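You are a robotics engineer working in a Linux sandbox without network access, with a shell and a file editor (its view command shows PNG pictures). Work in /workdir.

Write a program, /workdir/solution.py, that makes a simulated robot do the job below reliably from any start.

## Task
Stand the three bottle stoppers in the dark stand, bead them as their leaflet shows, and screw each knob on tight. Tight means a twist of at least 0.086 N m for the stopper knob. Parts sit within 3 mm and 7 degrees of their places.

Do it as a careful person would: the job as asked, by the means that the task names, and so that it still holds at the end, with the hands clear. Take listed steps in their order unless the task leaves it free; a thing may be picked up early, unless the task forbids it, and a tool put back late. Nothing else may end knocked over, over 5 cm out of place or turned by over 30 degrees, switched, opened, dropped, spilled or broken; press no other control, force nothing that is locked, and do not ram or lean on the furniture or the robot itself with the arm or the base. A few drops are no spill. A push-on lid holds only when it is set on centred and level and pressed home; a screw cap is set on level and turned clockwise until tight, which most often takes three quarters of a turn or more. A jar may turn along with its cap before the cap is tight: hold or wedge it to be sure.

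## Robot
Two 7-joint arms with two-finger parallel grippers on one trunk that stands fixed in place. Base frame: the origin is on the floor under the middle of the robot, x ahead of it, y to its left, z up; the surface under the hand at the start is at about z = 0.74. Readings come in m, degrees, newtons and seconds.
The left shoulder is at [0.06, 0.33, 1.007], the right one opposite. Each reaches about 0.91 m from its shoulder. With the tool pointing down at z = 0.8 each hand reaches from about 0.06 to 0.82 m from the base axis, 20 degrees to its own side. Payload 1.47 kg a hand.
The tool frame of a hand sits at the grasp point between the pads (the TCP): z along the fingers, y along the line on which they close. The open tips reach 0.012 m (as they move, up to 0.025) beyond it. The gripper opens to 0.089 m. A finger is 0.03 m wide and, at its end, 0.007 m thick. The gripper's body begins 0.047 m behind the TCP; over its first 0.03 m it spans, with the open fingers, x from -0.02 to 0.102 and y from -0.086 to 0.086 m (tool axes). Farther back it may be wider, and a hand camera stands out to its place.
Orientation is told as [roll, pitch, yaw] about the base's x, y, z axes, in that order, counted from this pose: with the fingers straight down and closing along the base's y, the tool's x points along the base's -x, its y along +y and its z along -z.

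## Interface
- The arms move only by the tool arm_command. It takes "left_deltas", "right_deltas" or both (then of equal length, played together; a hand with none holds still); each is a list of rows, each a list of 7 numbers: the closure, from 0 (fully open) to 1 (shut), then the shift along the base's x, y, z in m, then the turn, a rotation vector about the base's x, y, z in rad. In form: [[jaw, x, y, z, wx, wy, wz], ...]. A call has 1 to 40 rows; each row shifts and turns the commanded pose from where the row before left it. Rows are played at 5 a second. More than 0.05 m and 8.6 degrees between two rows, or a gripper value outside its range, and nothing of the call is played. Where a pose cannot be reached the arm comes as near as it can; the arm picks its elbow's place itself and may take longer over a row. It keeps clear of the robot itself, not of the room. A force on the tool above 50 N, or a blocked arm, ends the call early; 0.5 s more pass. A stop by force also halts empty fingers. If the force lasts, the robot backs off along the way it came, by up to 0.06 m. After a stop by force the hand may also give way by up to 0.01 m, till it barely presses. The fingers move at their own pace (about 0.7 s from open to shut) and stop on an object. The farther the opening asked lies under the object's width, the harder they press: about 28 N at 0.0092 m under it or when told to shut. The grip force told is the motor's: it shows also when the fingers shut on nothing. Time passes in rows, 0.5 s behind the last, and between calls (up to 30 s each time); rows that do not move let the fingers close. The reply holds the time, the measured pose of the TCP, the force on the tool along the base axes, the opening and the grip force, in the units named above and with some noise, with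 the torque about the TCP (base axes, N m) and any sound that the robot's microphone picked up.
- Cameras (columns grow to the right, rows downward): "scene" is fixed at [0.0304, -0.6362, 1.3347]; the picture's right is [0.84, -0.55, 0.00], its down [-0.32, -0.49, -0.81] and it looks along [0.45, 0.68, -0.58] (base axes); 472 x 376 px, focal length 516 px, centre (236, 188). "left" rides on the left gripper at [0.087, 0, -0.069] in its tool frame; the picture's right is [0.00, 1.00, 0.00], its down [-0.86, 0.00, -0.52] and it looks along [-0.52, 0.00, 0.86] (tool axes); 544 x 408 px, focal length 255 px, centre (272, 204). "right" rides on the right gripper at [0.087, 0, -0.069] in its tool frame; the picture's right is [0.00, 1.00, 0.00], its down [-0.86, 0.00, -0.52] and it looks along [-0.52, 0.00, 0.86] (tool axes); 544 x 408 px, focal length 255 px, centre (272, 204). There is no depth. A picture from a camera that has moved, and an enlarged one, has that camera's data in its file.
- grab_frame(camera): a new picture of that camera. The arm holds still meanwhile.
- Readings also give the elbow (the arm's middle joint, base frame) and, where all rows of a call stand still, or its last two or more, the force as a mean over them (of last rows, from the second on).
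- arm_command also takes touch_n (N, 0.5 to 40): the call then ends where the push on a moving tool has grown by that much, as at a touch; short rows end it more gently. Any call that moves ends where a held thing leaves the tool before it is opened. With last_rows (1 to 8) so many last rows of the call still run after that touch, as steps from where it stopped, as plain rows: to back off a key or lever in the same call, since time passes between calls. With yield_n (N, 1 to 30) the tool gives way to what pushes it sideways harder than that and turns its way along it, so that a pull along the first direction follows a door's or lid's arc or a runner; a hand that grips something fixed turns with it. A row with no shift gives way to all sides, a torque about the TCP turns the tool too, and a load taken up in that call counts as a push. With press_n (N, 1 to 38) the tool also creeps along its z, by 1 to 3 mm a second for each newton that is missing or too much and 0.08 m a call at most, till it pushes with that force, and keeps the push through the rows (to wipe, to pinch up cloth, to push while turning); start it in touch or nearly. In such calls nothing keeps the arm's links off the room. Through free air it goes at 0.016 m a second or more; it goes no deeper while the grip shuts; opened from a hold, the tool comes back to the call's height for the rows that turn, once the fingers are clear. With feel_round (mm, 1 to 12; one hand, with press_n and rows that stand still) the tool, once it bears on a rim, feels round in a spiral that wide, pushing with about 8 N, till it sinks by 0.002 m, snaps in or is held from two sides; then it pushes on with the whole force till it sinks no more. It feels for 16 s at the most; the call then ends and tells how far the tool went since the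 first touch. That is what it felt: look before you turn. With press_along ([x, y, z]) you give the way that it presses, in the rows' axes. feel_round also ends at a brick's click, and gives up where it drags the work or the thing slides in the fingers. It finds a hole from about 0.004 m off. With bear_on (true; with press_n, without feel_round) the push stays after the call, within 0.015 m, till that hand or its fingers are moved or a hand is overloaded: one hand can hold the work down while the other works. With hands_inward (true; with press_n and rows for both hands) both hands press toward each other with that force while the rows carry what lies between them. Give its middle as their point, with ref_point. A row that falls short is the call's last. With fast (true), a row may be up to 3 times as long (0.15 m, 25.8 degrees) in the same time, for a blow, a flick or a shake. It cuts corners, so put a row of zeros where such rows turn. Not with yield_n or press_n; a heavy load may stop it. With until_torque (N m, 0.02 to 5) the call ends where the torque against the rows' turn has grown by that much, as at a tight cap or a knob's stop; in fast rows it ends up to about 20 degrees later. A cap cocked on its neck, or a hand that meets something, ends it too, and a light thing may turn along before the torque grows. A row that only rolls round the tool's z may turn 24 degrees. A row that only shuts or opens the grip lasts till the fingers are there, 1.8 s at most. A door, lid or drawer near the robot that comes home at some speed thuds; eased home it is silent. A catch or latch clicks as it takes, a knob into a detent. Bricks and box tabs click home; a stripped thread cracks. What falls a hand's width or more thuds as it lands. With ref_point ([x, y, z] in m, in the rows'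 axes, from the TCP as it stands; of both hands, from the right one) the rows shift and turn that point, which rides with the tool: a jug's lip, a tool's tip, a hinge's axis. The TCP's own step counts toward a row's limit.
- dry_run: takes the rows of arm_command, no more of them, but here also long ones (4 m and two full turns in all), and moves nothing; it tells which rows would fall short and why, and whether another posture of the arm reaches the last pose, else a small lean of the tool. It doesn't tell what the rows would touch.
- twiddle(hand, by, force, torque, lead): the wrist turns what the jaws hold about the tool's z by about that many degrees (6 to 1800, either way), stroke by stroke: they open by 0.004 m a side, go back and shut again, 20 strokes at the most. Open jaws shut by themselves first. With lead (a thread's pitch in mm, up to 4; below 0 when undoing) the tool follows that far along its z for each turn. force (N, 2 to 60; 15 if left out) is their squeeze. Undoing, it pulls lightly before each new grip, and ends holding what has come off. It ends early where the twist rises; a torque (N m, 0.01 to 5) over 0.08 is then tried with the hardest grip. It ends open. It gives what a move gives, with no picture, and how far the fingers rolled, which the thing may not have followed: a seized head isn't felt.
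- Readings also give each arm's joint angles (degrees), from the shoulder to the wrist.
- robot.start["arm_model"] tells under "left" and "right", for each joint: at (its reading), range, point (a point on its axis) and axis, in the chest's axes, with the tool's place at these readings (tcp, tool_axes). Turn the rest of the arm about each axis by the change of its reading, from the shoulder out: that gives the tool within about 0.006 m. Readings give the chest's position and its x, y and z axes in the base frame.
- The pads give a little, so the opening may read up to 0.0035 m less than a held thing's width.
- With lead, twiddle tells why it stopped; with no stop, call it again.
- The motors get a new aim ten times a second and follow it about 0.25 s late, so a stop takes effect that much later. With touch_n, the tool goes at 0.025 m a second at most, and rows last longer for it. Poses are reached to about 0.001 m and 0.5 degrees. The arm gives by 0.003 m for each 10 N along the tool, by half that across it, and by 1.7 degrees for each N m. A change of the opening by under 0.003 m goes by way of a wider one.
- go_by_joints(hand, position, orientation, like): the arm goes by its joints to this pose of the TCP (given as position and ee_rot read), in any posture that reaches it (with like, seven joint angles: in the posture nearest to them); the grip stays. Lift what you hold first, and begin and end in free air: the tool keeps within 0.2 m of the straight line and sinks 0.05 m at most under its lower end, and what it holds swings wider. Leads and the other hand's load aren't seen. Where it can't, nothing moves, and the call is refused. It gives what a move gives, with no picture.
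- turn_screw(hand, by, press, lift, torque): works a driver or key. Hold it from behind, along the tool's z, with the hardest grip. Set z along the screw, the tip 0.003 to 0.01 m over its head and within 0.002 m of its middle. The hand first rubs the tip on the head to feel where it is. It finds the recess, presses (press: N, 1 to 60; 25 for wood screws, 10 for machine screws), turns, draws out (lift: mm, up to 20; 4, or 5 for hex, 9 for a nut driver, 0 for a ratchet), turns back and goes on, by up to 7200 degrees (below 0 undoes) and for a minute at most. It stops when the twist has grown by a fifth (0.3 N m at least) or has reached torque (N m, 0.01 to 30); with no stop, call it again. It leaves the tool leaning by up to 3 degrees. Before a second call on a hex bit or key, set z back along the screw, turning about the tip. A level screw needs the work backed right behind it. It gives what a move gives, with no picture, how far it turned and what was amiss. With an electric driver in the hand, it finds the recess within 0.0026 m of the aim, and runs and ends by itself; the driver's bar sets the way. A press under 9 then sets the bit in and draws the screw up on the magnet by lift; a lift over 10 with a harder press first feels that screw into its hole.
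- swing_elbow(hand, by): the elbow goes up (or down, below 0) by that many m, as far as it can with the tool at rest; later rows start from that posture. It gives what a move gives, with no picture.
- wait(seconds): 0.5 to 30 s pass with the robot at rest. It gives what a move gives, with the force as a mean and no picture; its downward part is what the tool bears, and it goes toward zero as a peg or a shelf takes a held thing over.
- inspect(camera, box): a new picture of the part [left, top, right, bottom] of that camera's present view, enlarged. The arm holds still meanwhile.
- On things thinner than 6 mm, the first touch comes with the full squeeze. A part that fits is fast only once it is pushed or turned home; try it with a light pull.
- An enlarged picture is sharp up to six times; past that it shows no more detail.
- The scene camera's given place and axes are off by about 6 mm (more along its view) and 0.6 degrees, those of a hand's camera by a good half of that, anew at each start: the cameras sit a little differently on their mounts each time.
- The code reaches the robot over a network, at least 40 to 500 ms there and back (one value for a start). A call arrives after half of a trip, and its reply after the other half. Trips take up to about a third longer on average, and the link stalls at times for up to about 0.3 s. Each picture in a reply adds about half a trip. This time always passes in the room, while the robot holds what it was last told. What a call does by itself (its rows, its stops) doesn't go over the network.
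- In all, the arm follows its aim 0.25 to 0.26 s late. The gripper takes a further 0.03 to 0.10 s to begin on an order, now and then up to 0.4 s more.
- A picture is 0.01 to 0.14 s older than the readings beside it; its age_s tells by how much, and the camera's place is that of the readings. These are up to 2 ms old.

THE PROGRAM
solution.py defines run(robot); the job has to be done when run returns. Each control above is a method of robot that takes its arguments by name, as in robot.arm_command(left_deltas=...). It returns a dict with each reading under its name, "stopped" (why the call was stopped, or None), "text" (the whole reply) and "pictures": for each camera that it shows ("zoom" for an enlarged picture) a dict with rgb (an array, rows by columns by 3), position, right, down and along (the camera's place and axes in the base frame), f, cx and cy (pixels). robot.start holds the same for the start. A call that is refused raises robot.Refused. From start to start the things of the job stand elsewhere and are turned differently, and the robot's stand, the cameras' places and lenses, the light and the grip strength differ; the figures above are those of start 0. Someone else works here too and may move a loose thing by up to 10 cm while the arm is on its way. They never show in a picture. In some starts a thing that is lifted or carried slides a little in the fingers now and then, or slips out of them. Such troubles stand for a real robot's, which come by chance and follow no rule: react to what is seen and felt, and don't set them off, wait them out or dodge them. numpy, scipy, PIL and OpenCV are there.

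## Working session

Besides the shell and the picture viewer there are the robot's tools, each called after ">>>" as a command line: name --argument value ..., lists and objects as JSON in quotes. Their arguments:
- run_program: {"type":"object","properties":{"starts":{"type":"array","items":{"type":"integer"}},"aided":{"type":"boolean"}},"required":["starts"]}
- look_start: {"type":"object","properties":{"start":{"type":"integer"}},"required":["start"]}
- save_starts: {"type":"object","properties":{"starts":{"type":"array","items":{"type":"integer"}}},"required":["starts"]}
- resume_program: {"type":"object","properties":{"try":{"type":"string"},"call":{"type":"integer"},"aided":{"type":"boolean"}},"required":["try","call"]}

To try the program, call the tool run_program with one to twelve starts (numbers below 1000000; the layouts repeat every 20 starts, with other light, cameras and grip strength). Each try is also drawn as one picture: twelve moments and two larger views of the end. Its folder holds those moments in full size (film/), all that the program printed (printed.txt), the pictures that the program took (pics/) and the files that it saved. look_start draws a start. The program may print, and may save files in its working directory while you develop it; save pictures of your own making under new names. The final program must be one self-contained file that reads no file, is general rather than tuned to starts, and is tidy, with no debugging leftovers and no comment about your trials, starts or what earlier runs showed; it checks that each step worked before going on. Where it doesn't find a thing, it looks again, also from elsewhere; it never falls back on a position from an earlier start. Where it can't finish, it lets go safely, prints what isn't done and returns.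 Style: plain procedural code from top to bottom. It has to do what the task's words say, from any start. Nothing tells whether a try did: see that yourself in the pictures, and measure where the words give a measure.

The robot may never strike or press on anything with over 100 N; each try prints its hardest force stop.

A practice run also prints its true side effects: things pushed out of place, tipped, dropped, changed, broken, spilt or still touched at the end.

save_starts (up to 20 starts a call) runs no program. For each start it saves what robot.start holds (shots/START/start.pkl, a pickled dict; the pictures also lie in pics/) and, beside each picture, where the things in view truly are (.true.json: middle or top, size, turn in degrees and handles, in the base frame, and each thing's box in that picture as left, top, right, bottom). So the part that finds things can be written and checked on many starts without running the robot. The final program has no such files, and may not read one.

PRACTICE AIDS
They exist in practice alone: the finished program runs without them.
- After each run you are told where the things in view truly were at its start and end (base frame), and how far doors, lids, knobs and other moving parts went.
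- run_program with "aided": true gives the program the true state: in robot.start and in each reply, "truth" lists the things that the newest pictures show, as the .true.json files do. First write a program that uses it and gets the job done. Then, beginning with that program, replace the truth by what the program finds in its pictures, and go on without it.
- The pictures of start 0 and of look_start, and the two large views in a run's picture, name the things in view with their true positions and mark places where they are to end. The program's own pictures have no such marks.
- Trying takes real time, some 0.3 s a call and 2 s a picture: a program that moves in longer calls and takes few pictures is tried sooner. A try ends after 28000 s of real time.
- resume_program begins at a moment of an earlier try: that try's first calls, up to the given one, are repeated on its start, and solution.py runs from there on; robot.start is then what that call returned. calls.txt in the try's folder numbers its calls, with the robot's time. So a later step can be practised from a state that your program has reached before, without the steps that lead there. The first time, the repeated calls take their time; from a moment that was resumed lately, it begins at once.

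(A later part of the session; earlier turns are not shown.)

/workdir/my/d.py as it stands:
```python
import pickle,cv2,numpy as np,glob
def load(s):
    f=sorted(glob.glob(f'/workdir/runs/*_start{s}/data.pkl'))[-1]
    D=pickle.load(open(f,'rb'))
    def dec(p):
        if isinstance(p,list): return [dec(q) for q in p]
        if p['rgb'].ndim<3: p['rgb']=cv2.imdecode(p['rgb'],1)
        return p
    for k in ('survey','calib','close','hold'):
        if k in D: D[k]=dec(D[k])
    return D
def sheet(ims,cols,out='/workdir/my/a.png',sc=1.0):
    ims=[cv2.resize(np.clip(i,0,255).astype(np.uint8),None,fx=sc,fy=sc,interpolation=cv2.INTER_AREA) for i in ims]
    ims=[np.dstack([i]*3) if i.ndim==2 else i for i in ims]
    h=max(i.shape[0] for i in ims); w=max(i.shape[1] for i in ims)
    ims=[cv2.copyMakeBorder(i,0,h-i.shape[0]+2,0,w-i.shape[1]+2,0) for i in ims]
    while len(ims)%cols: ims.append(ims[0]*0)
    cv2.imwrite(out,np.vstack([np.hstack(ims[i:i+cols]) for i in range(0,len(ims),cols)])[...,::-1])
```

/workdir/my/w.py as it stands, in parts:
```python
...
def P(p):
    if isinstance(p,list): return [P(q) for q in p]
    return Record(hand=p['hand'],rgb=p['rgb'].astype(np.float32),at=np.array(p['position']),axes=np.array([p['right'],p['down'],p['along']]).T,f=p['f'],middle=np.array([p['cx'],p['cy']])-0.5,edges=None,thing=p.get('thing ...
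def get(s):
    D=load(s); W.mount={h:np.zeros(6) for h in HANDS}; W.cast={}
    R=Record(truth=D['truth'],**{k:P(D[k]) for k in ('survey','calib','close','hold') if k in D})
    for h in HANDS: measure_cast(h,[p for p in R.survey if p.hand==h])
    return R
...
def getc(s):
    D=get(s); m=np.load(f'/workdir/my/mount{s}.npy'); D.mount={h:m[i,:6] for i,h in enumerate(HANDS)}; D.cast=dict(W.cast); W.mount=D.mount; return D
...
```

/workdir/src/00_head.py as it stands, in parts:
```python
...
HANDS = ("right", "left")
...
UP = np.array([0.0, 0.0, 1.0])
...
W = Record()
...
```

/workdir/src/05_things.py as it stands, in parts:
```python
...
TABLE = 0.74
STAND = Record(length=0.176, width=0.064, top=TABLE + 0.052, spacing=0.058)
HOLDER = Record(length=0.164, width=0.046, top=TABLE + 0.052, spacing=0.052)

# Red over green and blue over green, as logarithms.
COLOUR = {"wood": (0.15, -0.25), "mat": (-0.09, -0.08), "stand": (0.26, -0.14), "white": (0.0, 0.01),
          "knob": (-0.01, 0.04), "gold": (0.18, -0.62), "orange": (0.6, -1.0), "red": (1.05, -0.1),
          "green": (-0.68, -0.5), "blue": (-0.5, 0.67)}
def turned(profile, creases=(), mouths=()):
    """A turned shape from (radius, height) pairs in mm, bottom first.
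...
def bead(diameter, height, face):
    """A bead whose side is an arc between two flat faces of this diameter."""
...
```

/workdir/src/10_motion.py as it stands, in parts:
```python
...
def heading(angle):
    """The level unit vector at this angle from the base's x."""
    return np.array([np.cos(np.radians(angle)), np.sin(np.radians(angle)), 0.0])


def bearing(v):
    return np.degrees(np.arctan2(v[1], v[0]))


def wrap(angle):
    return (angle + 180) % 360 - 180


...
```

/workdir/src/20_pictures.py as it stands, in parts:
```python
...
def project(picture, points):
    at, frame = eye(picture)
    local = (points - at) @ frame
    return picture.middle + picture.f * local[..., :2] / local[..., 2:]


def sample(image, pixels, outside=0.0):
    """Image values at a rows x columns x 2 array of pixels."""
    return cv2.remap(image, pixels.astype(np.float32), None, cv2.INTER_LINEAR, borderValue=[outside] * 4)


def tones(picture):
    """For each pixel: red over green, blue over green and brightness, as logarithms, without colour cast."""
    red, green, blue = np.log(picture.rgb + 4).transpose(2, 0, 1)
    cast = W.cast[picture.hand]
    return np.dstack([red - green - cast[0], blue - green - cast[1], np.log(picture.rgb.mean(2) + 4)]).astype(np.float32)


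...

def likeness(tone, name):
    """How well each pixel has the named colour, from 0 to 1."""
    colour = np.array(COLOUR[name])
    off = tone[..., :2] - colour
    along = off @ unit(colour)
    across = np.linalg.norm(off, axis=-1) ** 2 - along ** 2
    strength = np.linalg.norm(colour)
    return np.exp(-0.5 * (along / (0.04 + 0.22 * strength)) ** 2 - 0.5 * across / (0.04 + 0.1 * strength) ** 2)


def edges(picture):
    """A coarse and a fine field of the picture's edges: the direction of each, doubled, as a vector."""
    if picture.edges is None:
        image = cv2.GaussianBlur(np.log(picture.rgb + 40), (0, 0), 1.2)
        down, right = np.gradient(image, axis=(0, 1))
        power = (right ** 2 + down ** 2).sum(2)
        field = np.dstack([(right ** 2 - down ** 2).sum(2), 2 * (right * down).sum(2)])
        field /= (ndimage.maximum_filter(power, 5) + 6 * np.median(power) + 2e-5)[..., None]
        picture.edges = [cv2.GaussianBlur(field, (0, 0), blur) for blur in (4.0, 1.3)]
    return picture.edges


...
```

View /workdir/my/a.png

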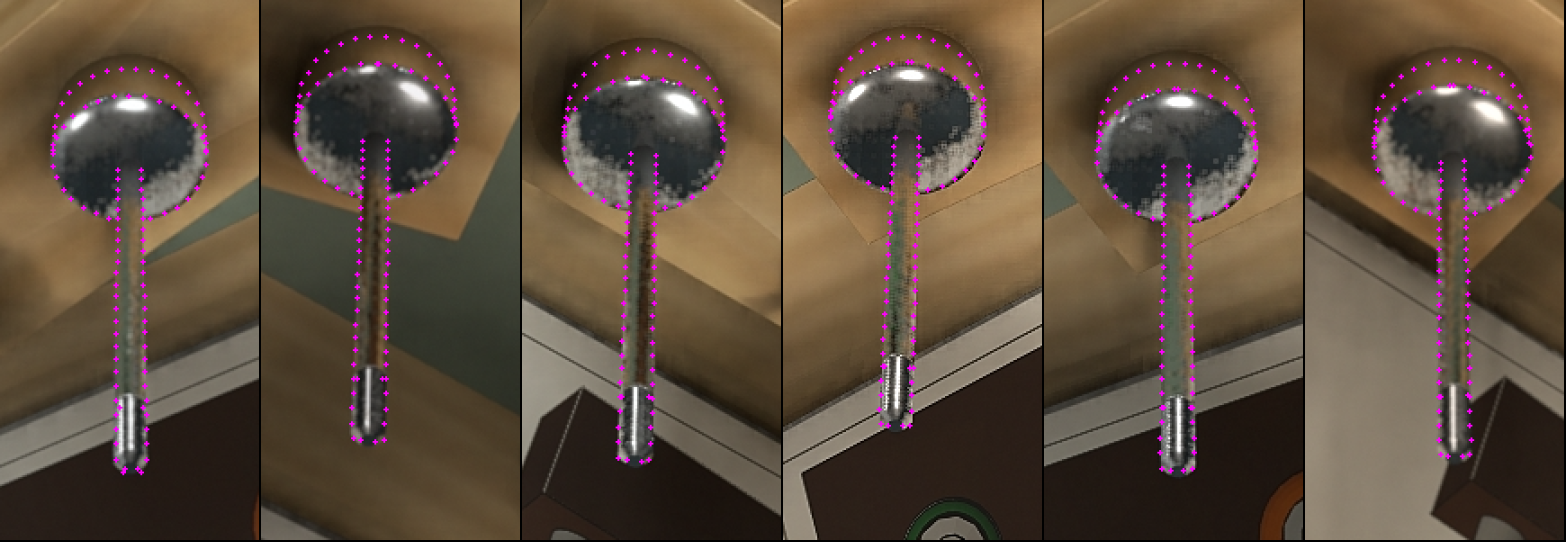

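```bash
cd /workdir && python - <<'E'
s=open('src/05_things.py').read()
s=s[:s.index('HOLE =')]+'''SHAPE = {"gold": bead(17.9, 10, 16), "white": bead(16.1, 14, 10.4), "blue": bead(21.9, 20, 7),
         "orange": bead(27.8, 26, 7), "green": bead(23.5, 12, 18.8), "red": bead(18.4, 22, 14),
         "knob": turned([(0, -8), (5.7, -8), (5.7, -4.7), (8.8, -4.6), (8.8, 4.3), (5, 7.6), (4.5, 8), (0, 8)],
                        (1, 3, 4, 5, 6), [(2, -8)]),
         "stopper": turned([(0, -14), (12.3, -14), (12.3, -2.4), (1.9, 0), (1.9, 52.2), (1.91, 60), (0.8, 61), (0, 61)],
                           (2, 4, 6))}
HOLE = turned([(0, 0), (9.5, 0), (0, 0.01)])
'''
open('src/05_things.py','w').write(s)
E
cat > src/30_survey.py <<'E'


# ---------------------------------------------------------------- finding things from above

def cell(place):
    """The row and column of a place on the map, which has a cell for each square millimetre."""
    index = np.round((np.asarray(place)[..., :2] - MAP_CORNER) * 1000).astype(int)
    return tuple(np.moveaxis(np.clip(index, 0, np.array(MAP_SIZE) - 1), -1, 0))


def map_places(height):
    rows, columns = np.indices(MAP_SIZE) / 1000
    return np.dstack([rows + MAP_CORNER[0], columns + MAP_CORNER[1], np.full(MAP_SIZE, height)])


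def corners(block, margin=0.0):
    along, across = heading(block.yaw) * (block.length / 2 + margin), heading(block.yaw + 90) * (block.width / 2 + margin)
    return np.array([[*(block.centre + a * along + b * across)[:2], z]
                     for z in (TABLE, block.top) for a, b in ((1, 1), (1, -1), (-1, -1), (-1, 1))])


def from_above(pictures, height, blocks=()):
    """Each picture's tones on the map at this height; NaN where it is unseen or behind a block."""
    views = []
    for picture in pictures:
        tone = tones(picture)
        for block in blocks:
            hull = cv2.convexHull(project(picture, corners(block, 0.002)).astype(np.int32))
            cv2.fillConvexPoly(tone, hull, [np.nan] * 3)
        views.append(sample(tone, project(picture, map_places(height)), np.nan))
    return np.array(views)


def average(layers):
    seen = np.isfinite(layers)
    with np.errstate(invalid="ignore"):
        return np.where(seen, layers, 0).sum(0) / seen.sum(0).astype(np.float32)


def around(image, inner, outer):
    """The mean of a map over a ring about each cell, its radii in mm, leaving out unseen cells."""
    distance = np.hypot(*(np.indices([2 * int(outer) + 1] * 2) - int(outer)))
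    ring = ((distance >= inner) & (distance <= outer)).astype(np.float32)
    seen = np.isfinite(image)
    total, count = (cv2.filter2D(np.float32(layer), -1, ring / ring.sum()) for layer in (np.where(seen, image, 0), seen))
    return total / np.maximum(count, 0.6)


def peaks(response, least, height):
    """The places where a map is highest, as (value, place), best first."""
    found = np.argwhere((response == ndimage.maximum_filter(response, 15)) & (response > least))
    return sorted(((response[i, j], np.array([*(MAP_CORNER + [i / 1000, j / 1000]), height])) for i, j in found),
                  key=lambda peak: -peak[0])


def row_of_three(response, block):
    """The block, placed where the three best peaks of a map lie in a row at its spacing; else None."""
    best, most = None, 0
    for (first, a), (second, b) in itertools.combinations(peaks(response, 0.1, block.top)[:40], 2):
        value = min(first, second, response[cell((a + b) / 2)])
        if abs(np.linalg.norm(a - b) - 2 * block.spacing) < 0.008 and value > max(most, 0.1):
            best, most = Record(**{**vars(block), "centre": (a + b) / 2, "yaw": bearing(a - b)}), value
    return best


def find_stand(pictures):
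    views = from_above(pictures, STAND.top)
    light = average(views[..., 2])
    darker = np.clip(around(light, 12, 20) - around(light, 0, 7), 0, 1)
    return row_of_three(darker * around(average(likeness(views, "stand")), 12, 24), STAND)


def stopper_heads(pictures):
    """How much each cell of the map looks like the head of a standing stopper."""
    views = from_above(pictures, HEAD_TOP)
    chrome = average(likeness(views, "knob"))
    return (around(chrome, 0, 10) - around(chrome, 15, 20)) * around(average(likeness(views, "wood")), 15, 20)


def map_ground(pictures):
    """Map the heights of the boards, their pins and the leaflet, and the area where parts may lie."""
    views = from_above(pictures, BOARD_TOP, [W.stand, W.holder])
    mat, wood, paper = (average(likeness(views, name)) for name in ("mat", "wood", "white"))
    labels, _ = ndimage.label(ndimage.binary_opening(~(mat < 0.5) & (around(mat, 0, 70) > 0.1), iterations=4))
    sizes = ndimage.sum(mat > 0.5, labels, np.arange(1, labels.max() + 1))
    cells = np.argwhere(np.isin(labels, 1 + np.flatnonzero(sizes > 3000)) & (mat > 0.5))
    on_mat = np.zeros(MAP_SIZE, np.uint8)
    cv2.fillConvexPoly(on_mat, cv2.boxPoints(cv2.minAreaRect(cells[:, ::-1].astype(np.float32))).astype(np.int32), 1)
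    off_mat = ndimage.distance_transform_edt(on_mat == 0)

    boards = ndimage.binary_fill_holes(ndimage.binary_opening((wood > np.maximum(mat, 0.05)) & (off_mat == 0), iterations=5))
    light = average(views[..., 2])
    pins = (around(light, 4, 7) - around(light, 0, 2) > 0.08) & ndimage.binary_erosion(boards, iterations=7)
    W.ground = np.where(pins, PIN_TOP, np.where(boards, BOARD_TOP, TABLE)).astype(np.float32)

    beyond = np.maximum.accumulate(on_mat, axis=0) > on_mat
    labels, _ = ndimage.label(beyond & ~(wood > 0.3) & (off_mat > 8))
    sizes = ndimage.sum(paper > 0.5, labels, np.arange(1, labels.max() + 1))
    leaflet = ndimage.binary_opening(np.isin(labels, 1 + np.flatnonzero(sizes > 1000)), iterations=12)
    depth = np.cumsum(np.maximum.accumulate(leaflet, axis=0), axis=0) / 1000
    W.ground[depth > 0] = np.minimum(TABLE + 0.02 + depth[depth > 0] / np.tan(np.radians(LEAFLET_LEAN)), LEAFLET_TOP)
    W.area = (off_mat < 120) & (depth == 0)
    return on_mat


def find_parts(pictures, blocks):
    """All that looks like a loose bead or knob, the likeliest first."""
    views = from_above(pictures, TABLE + 0.012, blocks)
    ground = np.maximum.reduce([average(likeness(views, name)) for name in ("mat", "wood", "cloth")])
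    light = average(views[..., 2])
    found = []
    for kind in SHAPE:
        if kind != "stopper":
            radius = SHAPE[kind].radius * 1000
            like = average(likeness(views, kind))
            response = around(like, 0, 0.85 * radius) - around(like, radius + 3, radius + 7)
            response *= np.clip(1.6 * around(ground, radius + 3, radius + 7), 0, 1)
            brighter = around(light, 0.4 * radius, 0.85 * radius) - around(light, radius + 3, radius + 9)
            if kind in ("white", "knob"):
                response *= 1 + 0.5 * np.tanh((brighter - 0.15) / 0.1) * (1 if kind == "white" else -1)
            found += [Record(kind=kind, centre=place, axis=UP, score=value)
                      for value, place in peaks(response * W.area, 0.15, TABLE + 0.012)]
    parts = []
    for part in sorted(found, key=lambda part: -part.score):
        if all(np.linalg.norm(part.centre - other.centre) > 0.014 for other in parts):
            parts.append(part)
    return parts
E
python - <<'E'
s=open('/workdir/src/05_things.py').read()
s=s.replace('''# Red over''','''BOARD_TOP, PIN_TOP = TABLE + 0.009, TABLE + 0.016
HEAD_TOP, ROD_TIP = TABLE + 0.066, TABLE + 0.127      # of a standing stopper
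LEAFLET_LEAN, LEAFLET_TOP = 15, TABLE + 0.32
MAP_CORNER, MAP_SIZE = np.array([0.1, -0.48]), (760, 1000)

# Red over''').replace('"stand": (0.26, -0.14),','"cloth": (-0.09, 0.15), "stand": (0.26, -0.14),')
open('/workdir/src/05_things.py','w').write(s)
E
cd my && cat > s1.py <<'E'
from w import *
import os
ims=[]
for s in map(int,sys.argv[1:]):
    D=getc(s) if os.path.exists(f'mount{s}.npy') else get(s); t0=time.time()
    W.stand=find_stand(D.survey); W.holder=row_of_three(stopper_heads(D.survey),HOLDER)
    st=[t for t in D.truth if 'stand' in t['name']][0]; ho=np.mean([t['centre'] for t in D.truth if 'bottle' in t['name']],0)
    m=map_ground(D.survey)
    blocks=[W.stand,W.holder]+[Record(centre=W.holder.centre+k*0.052*heading(W.holder.yaw),yaw=0,length=w,width=w,top=z) for k in (-1,0,1) for w,z in ((0.024,HEAD_TOP),(0.004,ROD_TIP))]
    parts=find_parts(D.survey,blocks)
    print(s,'stand',(W.stand.centre-st['centre'])[:2]*1000,round(wrap(2*(W.stand.yaw-st['yaw']))/2,1),'holder',(W.holder.centre-ho)[:2]*1000,'t %.1f'%(time.time()-t0))
    out=[]; used=set()
    for p in parts:
        m_=[(i,t) for i,t in enumerate(D.truth) if np.linalg.norm((p.centre-t['centre'])[:2])<0.009]
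        used|={i for i,t in m_}
        out.append('%s %.2f'%(p.kind[:2],p.score)+(('' if kind(m_[0][1])==p.kind else '!'+kind(m_[0][1]))+'(%.0f)'%(1000*np.linalg.norm((p.centre-m_[0][1]['centre'])[:2])) if m_ else '?[%.2f,%.2f]'%tuple(p.centre[:2])))
    print('   ',', '.join(out),'MISSED',[kind(t) for i,t in enumerate(D.truth) if i not in used and kind(t) not in('stopper','dark')])
    im=np.nan_to_num(average(np.array([sample(p.rgb,project(p,map_places(0.749)),np.nan) for p in D.survey]))).astype(np.uint8).copy()
    for z,c in ((0.745,(0,255,255)),(0.752,(255,0,255)),(0.9,(255,0,0))): cv2.drawContours(im,cv2.findContours((W.ground>z).astype(np.uint8),cv2.RETR_LIST,1)[0],-1,c,1)
    cv2.drawContours(im,cv2.findContours(m,cv2.RETR_LIST,1)[0],-1,(0,255,0),1)
    for b in blocks[:2]: cv2.polylines(im,[np.array(cell(corners(b)[:4])[::-1]).T.astype(np.int32)],1,(255,255,255))
    for p in parts: cv2.circle(im,cell(p.centre)[::-1],17,(255,255,255),1)
    ims.append(im[::-1,::-1])
sheet(ims[:4],2,sc=0.8)
E
python s1.py 43 48 49 57 47 42
```

```text
43 stand [-4.5  1.5] 0.7 holder [-2.5  0.5] t 39.1
    wh 1.28(2), wh 1.20(2), wh 1.02?[0.34,0.39], wh 1.01?[0.59,0.19], kn 0.96(2), wh 0.90(2), kn 0.82?[0.67,0.14], go 0.79?[0.54,0.37], bl 0.67(1), wh 0.65?[0.70,0.39], go 0.64(2), go 0.62(2), gr 0.61(1), wh 0.59?[0.71,0.18], wh 0.58?[0.71,0.15], wh 0.58?[0.70,-0.15], go 0.57(2), wh 0.57?[0.71,0.26], re 0.54(1), or 0.53(1), wh 0.49?[0.71,0.03], go 0.44(2), wh 0.42?[0.71,0.05], wh 0.39?[0.70,-0.12], wh 0.39?[0.70,-0.05], wh 0.38?[0.70,-0.07], wh 0.32?[0.70,-0.01], wh 0.32?[0.70,0.01], wh 0.31?[0.70,-0.10], wh 0.21?[0.69,-0.33], wh 0.20?[0.74,-0.16], wh 0.20?[0.74,-0.31], wh 0.20?[0.67,-0.33], wh 0.19?[0.33,-0.32], wh 0.19?[0.73,0.26], wh 0.18?[0.28,-0.32], kn 0.17?[0.71,0.12], kn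 0.16?[0.71,0.20] MISSED []
48 stand [-3.5 -1. ] -0.5 holder [-2.17  0.17] t 32.7
    wh 1.25(2), kn 1.18?[0.55,0.32], wh 1.16(3), wh 1.10(2), wh 0.99?[0.29,0.44], kn 0.85?[0.37,0.01], go 0.82(3), go 0.73(3), re 0.71(1), wh 0.69?[0.69,-0.14], bl 0.69(3), gr 0.67(2), or 0.60(4), wh 0.59?[0.65,0.44], go 0.58(3), wh 0.55?[0.69,0.20], wh 0.55?[0.69,0.17], kn 0.51(1), wh 0.45?[0.69,0.28], wh 0.45?[0.69,-0.10], go 0.44?[0.49,0.41], go 0.43(1), wh 0.41?[0.69,0.13], wh 0.37?[0.68,-0.06], go 0.37?[0.48,0.43], wh 0.33?[0.68,0.05], wh 0.32?[0.68,0.02], wh 0.30?[0.68,-0.01], wh 0.24?[0.73,-0.14], kn 0.22?[0.22,-0.12], wh 0.22?[0.19,0.22], wh 0.22?[0.19,0.24], kn 0.21?[0.37,0.44], kn 0.21?[0.22,0.14], kn 0.21?[0.22,-0.08], kn 0.21?[0.22,0.03], kn 0.20?[0.22,-0.23], kn 0.18?[0.22,-0.18], kn 0.18?[0.69,-0.12], wh 0.18?[0.65,-0.28], wh 0.17?[0.19,0.10], kn 0.17?[0.22,0.25], kn 0.17?[0.26,0.36], kn 0.16?[0.22,0.11], kn 0.15?[0.22,0.21], kn 0.15?[0.69,0.22], wh 0.15?[0.16,0.20] MISSED []
49 stand [-3.  1.] 0.9 holder [-2.17 -1.33] t 34.2
    wh 1.27(4), wh 1.13(3), wh 1.09(3), wh 0.98?[0.29,0.44], kn 0.95?[0.31,0.04], kn 0.91(2), kn 0.81?[0.32,-0.04], go 0.78(3), go 0.75(2), wh 0.73?[0.66,-0.17], bl 0.68(2), or 0.61(3), wh 0.60?[0.69,0.24], go 0.59(2), wh 0.59?[0.65,0.44], re 0.51(1), wh 0.50?[0.66,-0.13], wh 0.50?[0.66,-0.10], wh 0.49?[0.67,-0.06], go 0.49(3), gr 0.48(1), wh 0.45?[0.67,0.01], wh 0.42?[0.68,0.15], wh 0.42?[0.69,0.17], wh 0.42?[0.68,0.11], wh 0.41?[0.67,-0.02], wh 0.36?[0.68,0.09], go 0.35?[0.50,0.41], wh 0.29?[0.74,-0.20], kn 0.28?[0.38,0.44], go 0.27?[0.48,0.43], wh 0.25?[0.73,0.25], kn 0.22?[0.22,0.14], kn 0.22?[0.22,-0.18], kn 0.21?[0.22,-0.21], wh 0.21?[0.66,-0.28], kn 0.20?[0.22,-0.23], kn 0.19?[0.22,0.03], kn 0.18?[0.38,0.41], kn 0.17?[0.22,-0.12], kn 0.17?[0.22,0.25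], kn 0.17?[0.26,0.36], kn 0.16?[0.22,0.12], wh 0.16?[0.70,-0.18], wh 0.16?[0.19,0.21], kn 0.15?[0.22,-0.01] MISSED []
57 stand [-2.5 -1. ] -0.5 holder [-0.5 -3. ] t 28.7
    wh 1.19?[0.30,0.39], kn 1.13?[0.49,0.28], wh 1.03(2), wh 1.01(2), kn 1.00?[0.60,0.19], wh 0.91(1), wh 0.82?[0.69,-0.16], go 0.73(3), gr 0.71(2), go 0.71(2), go 0.68(3), go 0.68(4), re 0.67(2), kn 0.66(3), wh 0.64?[0.66,0.39], wh 0.62?[0.67,0.18], wh 0.62?[0.67,0.25], wh 0.56?[0.67,0.16], or 0.54(2), wh 0.49?[0.68,-0.13], bl 0.46(1), wh 0.40?[0.67,0.10], wh 0.38?[0.73,0.28], wh 0.35?[0.68,-0.11], wh 0.33?[0.68,-0.08], wh 0.31?[0.68,-0.05], wh 0.31?[0.68,-0.02], kn 0.25?[0.49,0.35], wh 0.25?[0.73,-0.16], wh 0.22?[0.67,0.02], kn 0.22?[0.22,-0.23], kn 0.21?[0.50,0.37], kn 0.21?[0.22,0.03], wh 0.20?[0.19,0.22], kn 0.19?[0.22,-0.12], wh 0.19?[0.66,-0.33], wh 0.19?[0.67,-0.33], wh 0.19?[0.19,0.24], wh 0.18?[0.64,-0.33], kn 0.18?[0.67,0.20], kn 0.17?[0.22,0.14], wh 0.16?[0.68,0.05], wh 0.16?[0.19,0.10], kn 0.16?[0.71,-0.16], wh 0.15?[0.16,0.31], kn 0.15?[0.22,-0.01], wh 0.15?[0.16,0.26], wh 0.15?[0.58,-0.40] MISSED []
47 stand [0. 1.] 0.9 holder [-0.5 -0.5] t 29.9
    kn 1.09?[0.30,0.27], kn 1.08(1), wh 1.05?[0.30,0.39], wh 1.00(1), kn 0.95?[0.32,0.09], wh 0.94(1), gr 0.80(0), go 0.78(3), go 0.72(1), bl 0.67(1), wh 0.64?[0.67,-0.16], wh 0.63?[0.65,0.39], wh 0.59?[0.72,0.24], re 0.58(1), wh 0.55?[0.70,0.15], or 0.55(1), wh 0.53?[0.70,0.13], wh 0.53(3), wh 0.52?[0.67,-0.14], wh 0.50?[0.68,-0.10], go 0.42(1), wh 0.40?[0.70,0.09], wh 0.32?[0.69,0.02], go 0.31(2), wh 0.28?[0.68,-0.02], go 0.27?[0.49,0.36], wh 0.22?[0.72,-0.18], kn 0.22?[0.22,0.03], kn 0.21?[0.22,-0.01], kn 0.21?[0.22,-0.22], wh 0.21?[0.19,0.21], kn 0.21?[0.22,0.14], wh 0.20?[0.66,-0.33], wh 0.20?[0.19,0.24], kn 0.19?[0.38,0.38], kn 0.18?[0.16,0.30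], kn 0.18?[0.71,-0.17], kn 0.17?[0.22,-0.18], wh 0.17?[0.19,0.10], kn 0.17?[0.22,-0.20], kn 0.17?[0.68,-0.12], kn 0.16?[0.22,-0.12], kn 0.16?[0.22,-0.10], wh 0.15?[0.58,-0.40], wh 0.15?[0.19,0.01] MISSED []
42 stand [-2.   3.5] 1.0 holder [-2.   2.5] t 27.5
    wh 1.11(2), wh 1.04(1), wh 1.03(1), kn 0.98?[0.36,-0.05], wh 0.93?[0.35,0.44], kn 0.82(1), go 0.80(2), kn 0.80?[0.34,0.19], go 0.79(0), go 0.75?[0.54,0.43], wh 0.62?[0.72,-0.07], wh 0.62?[0.70,0.44], gr 0.57(2), wh 0.57?[0.71,0.33], wh 0.55?[0.71,0.20], or 0.55(4), wh 0.51?[0.72,-0.01], wh 0.49?[0.72,-0.03], go 0.49(2), go 0.46(3), wh 0.46?[0.71,0.19], wh 0.46?[0.71,0.05], bl 0.44(2), re 0.41(1), wh 0.40?[0.73,0.34], wh 0.35?[0.71,0.09], kn 0.31?[0.55,0.42], wh 0.17?[0.66,-0.27], kn 0.17?[0.31,0.36], wh 0.17?[0.20,0.22], kn 0.16?[0.27,0.33] MISSED []
```

View /workdir/my/a.png

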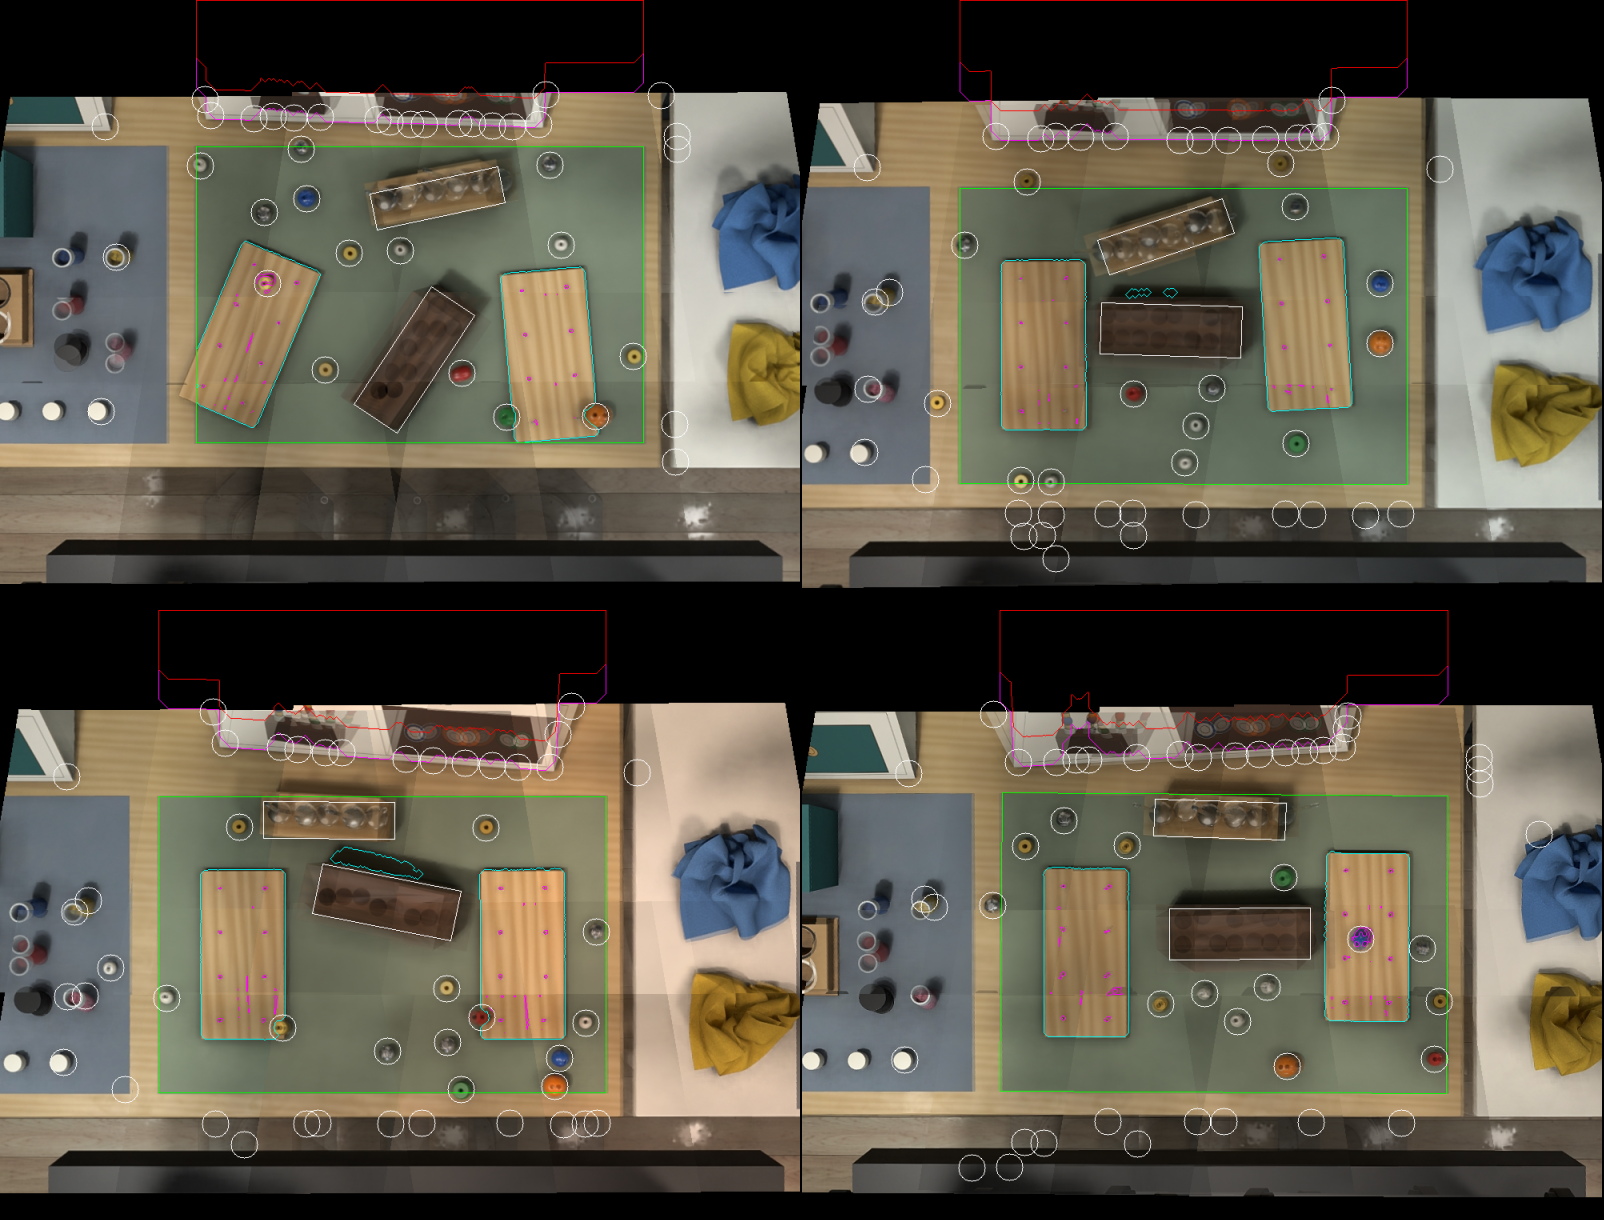

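```bash
cd /workdir/my && cat > s2.py <<'E'
from w import *
import pickle
D=getc(48)
ims=[]
for z in (0.749,0.792):
  im=np.nan_to_num(average(np.array([sample(p.rgb,project(p,map_places(z)),np.nan) for p in D.survey[:4]]))).astype(np.uint8).copy()
  im=im[220:560,250:640]; im=cv2.resize(im,None,fx=2,fy=2)
  for i in range(0,800,40): cv2.line(im,(i,0),(i,8),(255,0,0)); cv2.line(im,(0,i),(8,i),(255,0,0))
  ims.append(im)
sheet(ims,2)
# leaflet lean from two start views
for s in (0,8,3):
  st=pickle.load(open(f'../shots/{s}/start.pkl','rb')); W.mount={h:np.zeros(6) for h in HANDS}
  ps=[P({**st['pictures'][h],'hand':h,'tool':0}) for h in HANDS]; best=[]
  u,v=np.meshgrid(np.linspace(-0.08,0.15,120),np.linspace(0.02,0.15,70))
  for x0 in np.arange(0.58,0.76,0.005):
    for lean in range(5,50,3):
      for yaw in (-9,-6,-3,0,3,6,9):
        pts=np.array([x0,0,0.74])+u[...,None]*heading(90+yaw)+v[...,None]*(UP*np.cos(np.radians(lean))+heading(yaw)*np.sin(np.radians(lean)))
        a,b=[sample(p.rgb[...,1],project(p,pts)).ravel() for p in ps]; m=(a>45)&(b>45)
        best.append((np.corrcoef(a[m],b[m])[0,1].round(2),round(x0,3),lean,yaw))
  print(s,[tuple(map(float,b)) for b in sorted(best)[-4:]])
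E
python s2.py
```

```text
0 [(0.66, 0.6, 44.0, -6.0), (0.67, 0.59, 47.0, -3.0), (0.67, 0.595, 47.0, -6.0), (0.67, 0.595, 47.0, -3.0)]
8 [(0.95, 0.685, 26.0, 3.0), (0.95, 0.685, 29.0, 0.0), (0.96, 0.675, 32.0, 0.0), (0.96, 0.685, 29.0, 3.0)]
3 [(0.8, 0.67, 5.0, -3.0), (0.81, 0.655, 20.0, -9.0), (0.81, 0.66, 17.0, -9.0), (0.81, 0.67, 44.0, -9.0)]
```

View /workdir/my/a.png

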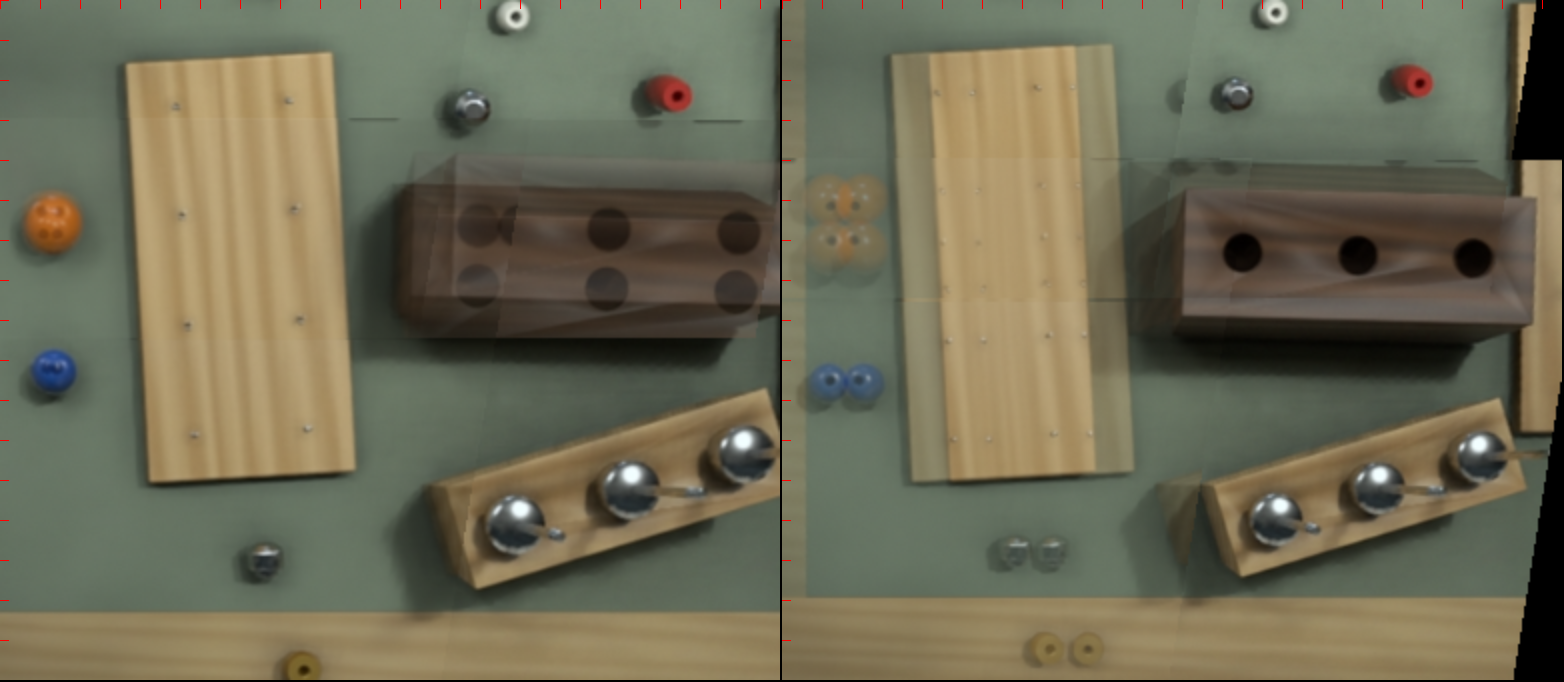

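```bash
cd /workdir && python - <<'E'
s=open('src/30_survey.py').read()
a=s.index('def from_above('); b=s.index('def around(')
s=s[:a]+'''def from_above(pictures, height, names, blocks=()):
    """Maps at this height of the brightness and the named colours, each a mean over the pictures that show it."""
    total, count = np.zeros((1 + len(names), *MAP_SIZE), np.float32), np.zeros(MAP_SIZE, np.float32)
    places = map_places(height)
    for picture in pictures:
        tone = tones(picture)
        seen = np.ones(tone.shape[:2], np.float32)
        for block in blocks:
            cv2.fillConvexPoly(seen, cv2.convexHull(project(picture, corners(block, 0.002)).astype(np.int32)), 0)
        pixels = project(picture, places).astype(np.float32)
        count += sample(seen, pixels)
        total += [sample(seen * layer, pixels) for layer in [tone[..., 2], *(likeness(tone, name) for name in names)]]
    return dict(zip(["light", *names], total / np.where(count > 0.5, count, np.nan)))


'''+s[b:]
a=s.index('def find_stand(')
s=s[:a]+'''def find_stand(pictures):
    view = from_above(pictures, STAND.top, ["stand"])
    darker = np.clip(around(view["light"], 12, 20) - around(view["light"], 0, 7), 0, 1)
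    return row_of_three(darker * around(view["stand"], 12, 24), STAND)


def stopper_heads(pictures):
    """How much each cell of the map looks like the head of a stopper that stands in light wood."""
    view = from_above(pictures, HEAD_TOP, ["knob", "wood"])
    return (around(view["knob"], 0, 10) - around(view["knob"], 15, 20)) * around(view["wood"], 15, 20)


def patches(mask, width, least):
    """The connected parts of a mask that are this wide and have this many cells, each as a mask."""
    disc = cv2.getStructuringElement(cv2.MORPH_ELLIPSE, (width, width))
    labels, _ = ndimage.label(cv2.morphologyEx(np.uint8(mask), cv2.MORPH_OPEN, disc))
    return [labels == label for label, size in enumerate(np.bincount(labels.ravel())) if label and size >= least]


def rectangle(mask, top):
    """The smallest block that stands on a mask."""
    middle, sides, yaw = cv2.minAreaRect(np.argwhere(mask).astype(np.float32))
    return Record(centre=np.array([*(MAP_CORNER + np.array(middle) / 1000), top]), top=top,
                  yaw=yaw + 90 * np.argmax(sides), length=max(sides) / 1000, width=min(sides) / 1000)


def post(centre, radius, top):
    return Record(centre=np.array(centre), yaw=0, length=2 * radius, width=2 * radius, top=top, round=True)


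def put_on(heights, *blocks):
    """Raise a map of heights to the tops of these blocks."""
    for block in blocks:
        layer = np.zeros(MAP_SIZE, np.float32)
        if hasattr(block, "round"):
            cv2.circle(layer, cell(block.centre)[::-1], round(block.width * 500), float(block.top), -1)
        else:
            cv2.fillConvexPoly(layer, np.int32(cell(corners(block)[:4])[::-1]).T, float(block.top))
        np.maximum(heights, layer, out=heights)
    return heights


def map_ground(view):
    """Map the heights of the pin boards, the leaflet and whatever else stands beside the mat."""
    W.mat = rectangle(np.any(patches(view["mat"] > 0.55, 9, 3000), axis=0), TABLE)
    W.off_mat = ndimage.distance_transform_edt(put_on(np.zeros(MAP_SIZE, np.float32), W.mat) == 0) / 1000
    W.ground = np.full(MAP_SIZE, TABLE, np.float32)

    wood = ndimage.binary_fill_holes((view["wood"] > np.maximum(view["mat"], 0.05)) & (W.off_mat == 0))
    for patch in patches(wood, 31, 8000):
        board = rectangle(patch, BOARD_TOP)
        pins = [post(board.centre + a * heading(board.yaw) + b * heading(board.yaw + 90), 0.002, PIN_TOP) for a, b in PINS]
        put_on(W.ground, board, *pins)

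    bare = np.maximum.reduce([view[name] for name in ("mat", "wood", "cloth")]) > 0.2
    for patch in patches(~bare & (W.off_mat > 0.015), 21, 0):
        W.ground[patch] = CLUTTER_TOP

    x = map_places(TABLE)[..., 0]
    paper = ndimage.binary_closing(~(view["white"] < 0.45), iterations=3) & (x > corners(W.mat)[:, 0].max())
    front = np.min([np.where(patch, x, x.max()).min(0) for patch in patches(paper, 3, 1500)] + [x[-1]], axis=0)
    behind = x - ndimage.minimum_filter1d(front, 41)
    slope = np.minimum(TABLE + 0.02 + behind / np.tan(np.radians(LEAFLET_LEAN)), LEAFLET_TOP)
    W.ground = np.float32(np.where(behind > 0, np.maximum(W.ground, slope), W.ground))


def find_parts(view):
    """All that looks like a loose bead or knob, the likeliest first."""
    bare = np.maximum.reduce([view[name] for name in ("mat", "wood", "cloth")])
    likely = np.exp(-(W.off_mat / 0.12) ** 2) * (W.ground < CLUTTER_TOP - 0.001)
    found = []
    for kind in PARTS:
        radius = SHAPE[kind].radius * 1000
        like = around(view[kind], 0, 3)
        ring = [np.roll(like, np.int32(np.round((radius + 6) * heading(angle)[:2])), (0, 1)) for angle in range(0, 360, 30)]
        response = around(view[kind], 0, 0.85 * radius) - np.sort(ring, axis=0)[-4:].mean(0)
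        response *= np.clip(1.6 * around(bare, radius + 3, radius + 7), 0, 1)
        if kind in ("white", "knob"):
            brighter = around(view["light"], 0.4 * radius, 0.85 * radius) - around(view["light"], radius + 3, radius + 9)
            response *= 0.75 + 0.25 * np.tanh((brighter - 0.15) / 0.1) * (1 if kind == "white" else -1)
        found += [Record(kind=kind, centre=place, axis=UP, score=value)
                  for value, place in peaks(response * likely, 0.12, TABLE + 0.012)]
    parts = []
    for part in sorted(found, key=lambda part: -part.score):
        if all(np.linalg.norm(part.centre - other.centre) > 0.014 for other in parts):
            parts.append(part)
    return parts
'''
open('src/30_survey.py','w').write(s)
s=open('src/20_pictures.py').read()
a=s.index('def likeness('); b=s.index('def edges(')
s=s[:a]+'''def likeness(tone, name):
    """How well each pixel has the named colour, from 0 to 1. Its hue counts more than its strength."""
    strength = float(np.hypot(*COLOUR[name]))
    red, blue = (value / strength for value in COLOUR[name])
    along = tone[..., 0] * red + tone[..., 1] * blue - strength
    across = tone[..., 0] * blue - tone[..., 1] * red
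    return np.exp(-0.5 * ((along / (0.04 + 0.22 * strength)) ** 2 + (across / (0.04 + 0.1 * strength)) ** 2))


'''+s[b:]
s=s.replace('def sample(image, pixels, outside=0.0):','def sample(image, pixels):').replace("pixels.astype(np.float32), None, cv2.INTER_LINEAR, borderValue=[outside] * 4)","np.asarray(pixels, np.float32), None, cv2.INTER_LINEAR)")
open('src/20_pictures.py','w').write(s)
s=open('src/05_things.py').read()
s=s.replace('length=0.164, width=0.046','length=0.15, width=0.047').replace('LEAFLET_LEAN, LEAFLET_TOP = 15, TABLE + 0.32','LEAFLET_LEAN, LEAFLET_TOP, CLUTTER_TOP = 20, TABLE + 0.32, TABLE + 0.045\nPINS = list(itertools.product((-0.0825, -0.0275, 0.0275, 0.0825), (-0.028, 0.028)))')
s=s.replace('HOLE =','PARTS = [kind for kind in SHAPE if kind != "stopper"]\nHOLE =')
open('src/05_things.py','w').write(s)
s=open('my/s1.py').read()
s=s.replace("    m=map_ground(D.survey)\n","").replace("    parts=find_parts(D.survey,blocks)","    view=from_above(D.survey,TABLE+0.011,['mat','wood','cloth',*PARTS],blocks); map_ground(view); parts=find_parts(view)")
s=s.replace("np.nan_to_num(average(np.array([sample(p.rgb,project(p,map_places(0.749)),np.nan) for p in D.survey])))","mosaic(D.survey,0.749)").replace("    cv2.drawContours(im,cv2.findContours(m,cv2.RETR_LIST,1)[0],-1,(0,255,0),1)\n","").replace("blocks[:2]","blocks[:2]+[W.mat]").replace("ims[:4]","ims[-4:]")
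open('my/s1.py','w').write(s)
open('my/w.py','a').write('''
def mosaic(ps,z):
    a=sum(sample(p.rgb,project(p,map_places(z))) for p in ps); n=sum(sample(p.rgb*0+1,project(p,map_places(z))) for p in ps); return a/np.maximum(n,0.5)
''')
E
cd my; python s1.py 43 48 49 57 47 42
```

```text
43 stand [-4.5  1.5] 0.7 holder [-2.5  0.5] t 11.6
    wh 0.85(2), wh 0.79(2), bl 0.66(1), wh 0.65?[0.59,0.19], go 0.64(2), go 0.63(1), kn 0.62(1), wh 0.61(2), gr 0.59(1), go 0.57(1), kn 0.55?[0.67,0.14], re 0.52(2), or 0.51(1), go 0.40(2), go 0.36?[0.54,0.37], wh 0.15?[0.70,-0.12], wh 0.13?[0.71,0.14], wh 0.13?[0.71,0.03], wh 0.12?[0.71,0.17] MISSED []
48 stand [-3.5 -1. ] -0.5 holder [-2.17  0.17] t 11.5
    wh 0.84(3), wh 0.77(2), kn 0.76?[0.55,0.32], go 0.76(2), wh 0.71(2), re 0.70(1), go 0.68(2), bl 0.68(3), gr 0.68(2), or 0.59(3), kn 0.56?[0.37,0.01], go 0.53(3), go 0.41(1), kn 0.33(1), go 0.22?[0.49,0.41], go 0.13?[0.48,0.43] MISSED []
49 stand [-3.  1.] 0.9 holder [-2.17 -1.33] t 10.1
    wh 0.82(4), go 0.77(2), go 0.75(1), wh 0.72(3), bl 0.66(2), kn 0.63?[0.31,0.03], or 0.59(3), kn 0.59(1), wh 0.58(3), kn 0.54?[0.32,-0.04], go 0.51(2), go 0.48(2), gr 0.47(1), re 0.43(1), wh 0.24?[0.29,0.44], wh 0.17?[0.67,-0.16], go 0.13?[0.49,0.41] MISSED []
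57 stand [-2.5 -1. ] -0.5 holder [-0.5 -3. ] t 10.0
    go 0.72(3), kn 0.70?[0.49,0.28], gr 0.68(2), wh 0.67(1), go 0.67(2), kn 0.66?[0.60,0.19], go 0.66(4), go 0.65(3), re 0.65(2), wh 0.61(2), wh 0.57(1), or 0.50(2), bl 0.44(1), kn 0.40(3), wh 0.27?[0.30,0.39], wh 0.16?[0.67,0.17] MISSED []
47 stand [0. 1.] 0.9 holder [-0.5 -0.5] t 9.8
    gr 0.80(0), go 0.76(2), go 0.72(1), kn 0.72(1), kn 0.69?[0.30,0.27], bl 0.65(1), wh 0.65(1), kn 0.62?[0.32,0.09], wh 0.61(2), re 0.56(1), or 0.53(1), go 0.39(1), wh 0.30(3), go 0.27(2), go 0.12?[0.49,0.36] MISSED []
42 stand [-2.   3.5] 1.0 holder [-2.   2.5] t 9.7
    go 0.78(2), go 0.75(0), wh 0.73(2), wh 0.65(1), kn 0.63?[0.36,-0.05], wh 0.59(1), gr 0.55(2), kn 0.55?[0.34,0.19], kn 0.54(1), or 0.52(4), go 0.48(2), go 0.42(2), bl 0.41(2), re 0.37(2), go 0.29?[0.54,0.43], wh 0.23?[0.35,0.45], wh 0.15?[0.71,0.21], wh 0.14?[0.71,0.24] MISSED []
```

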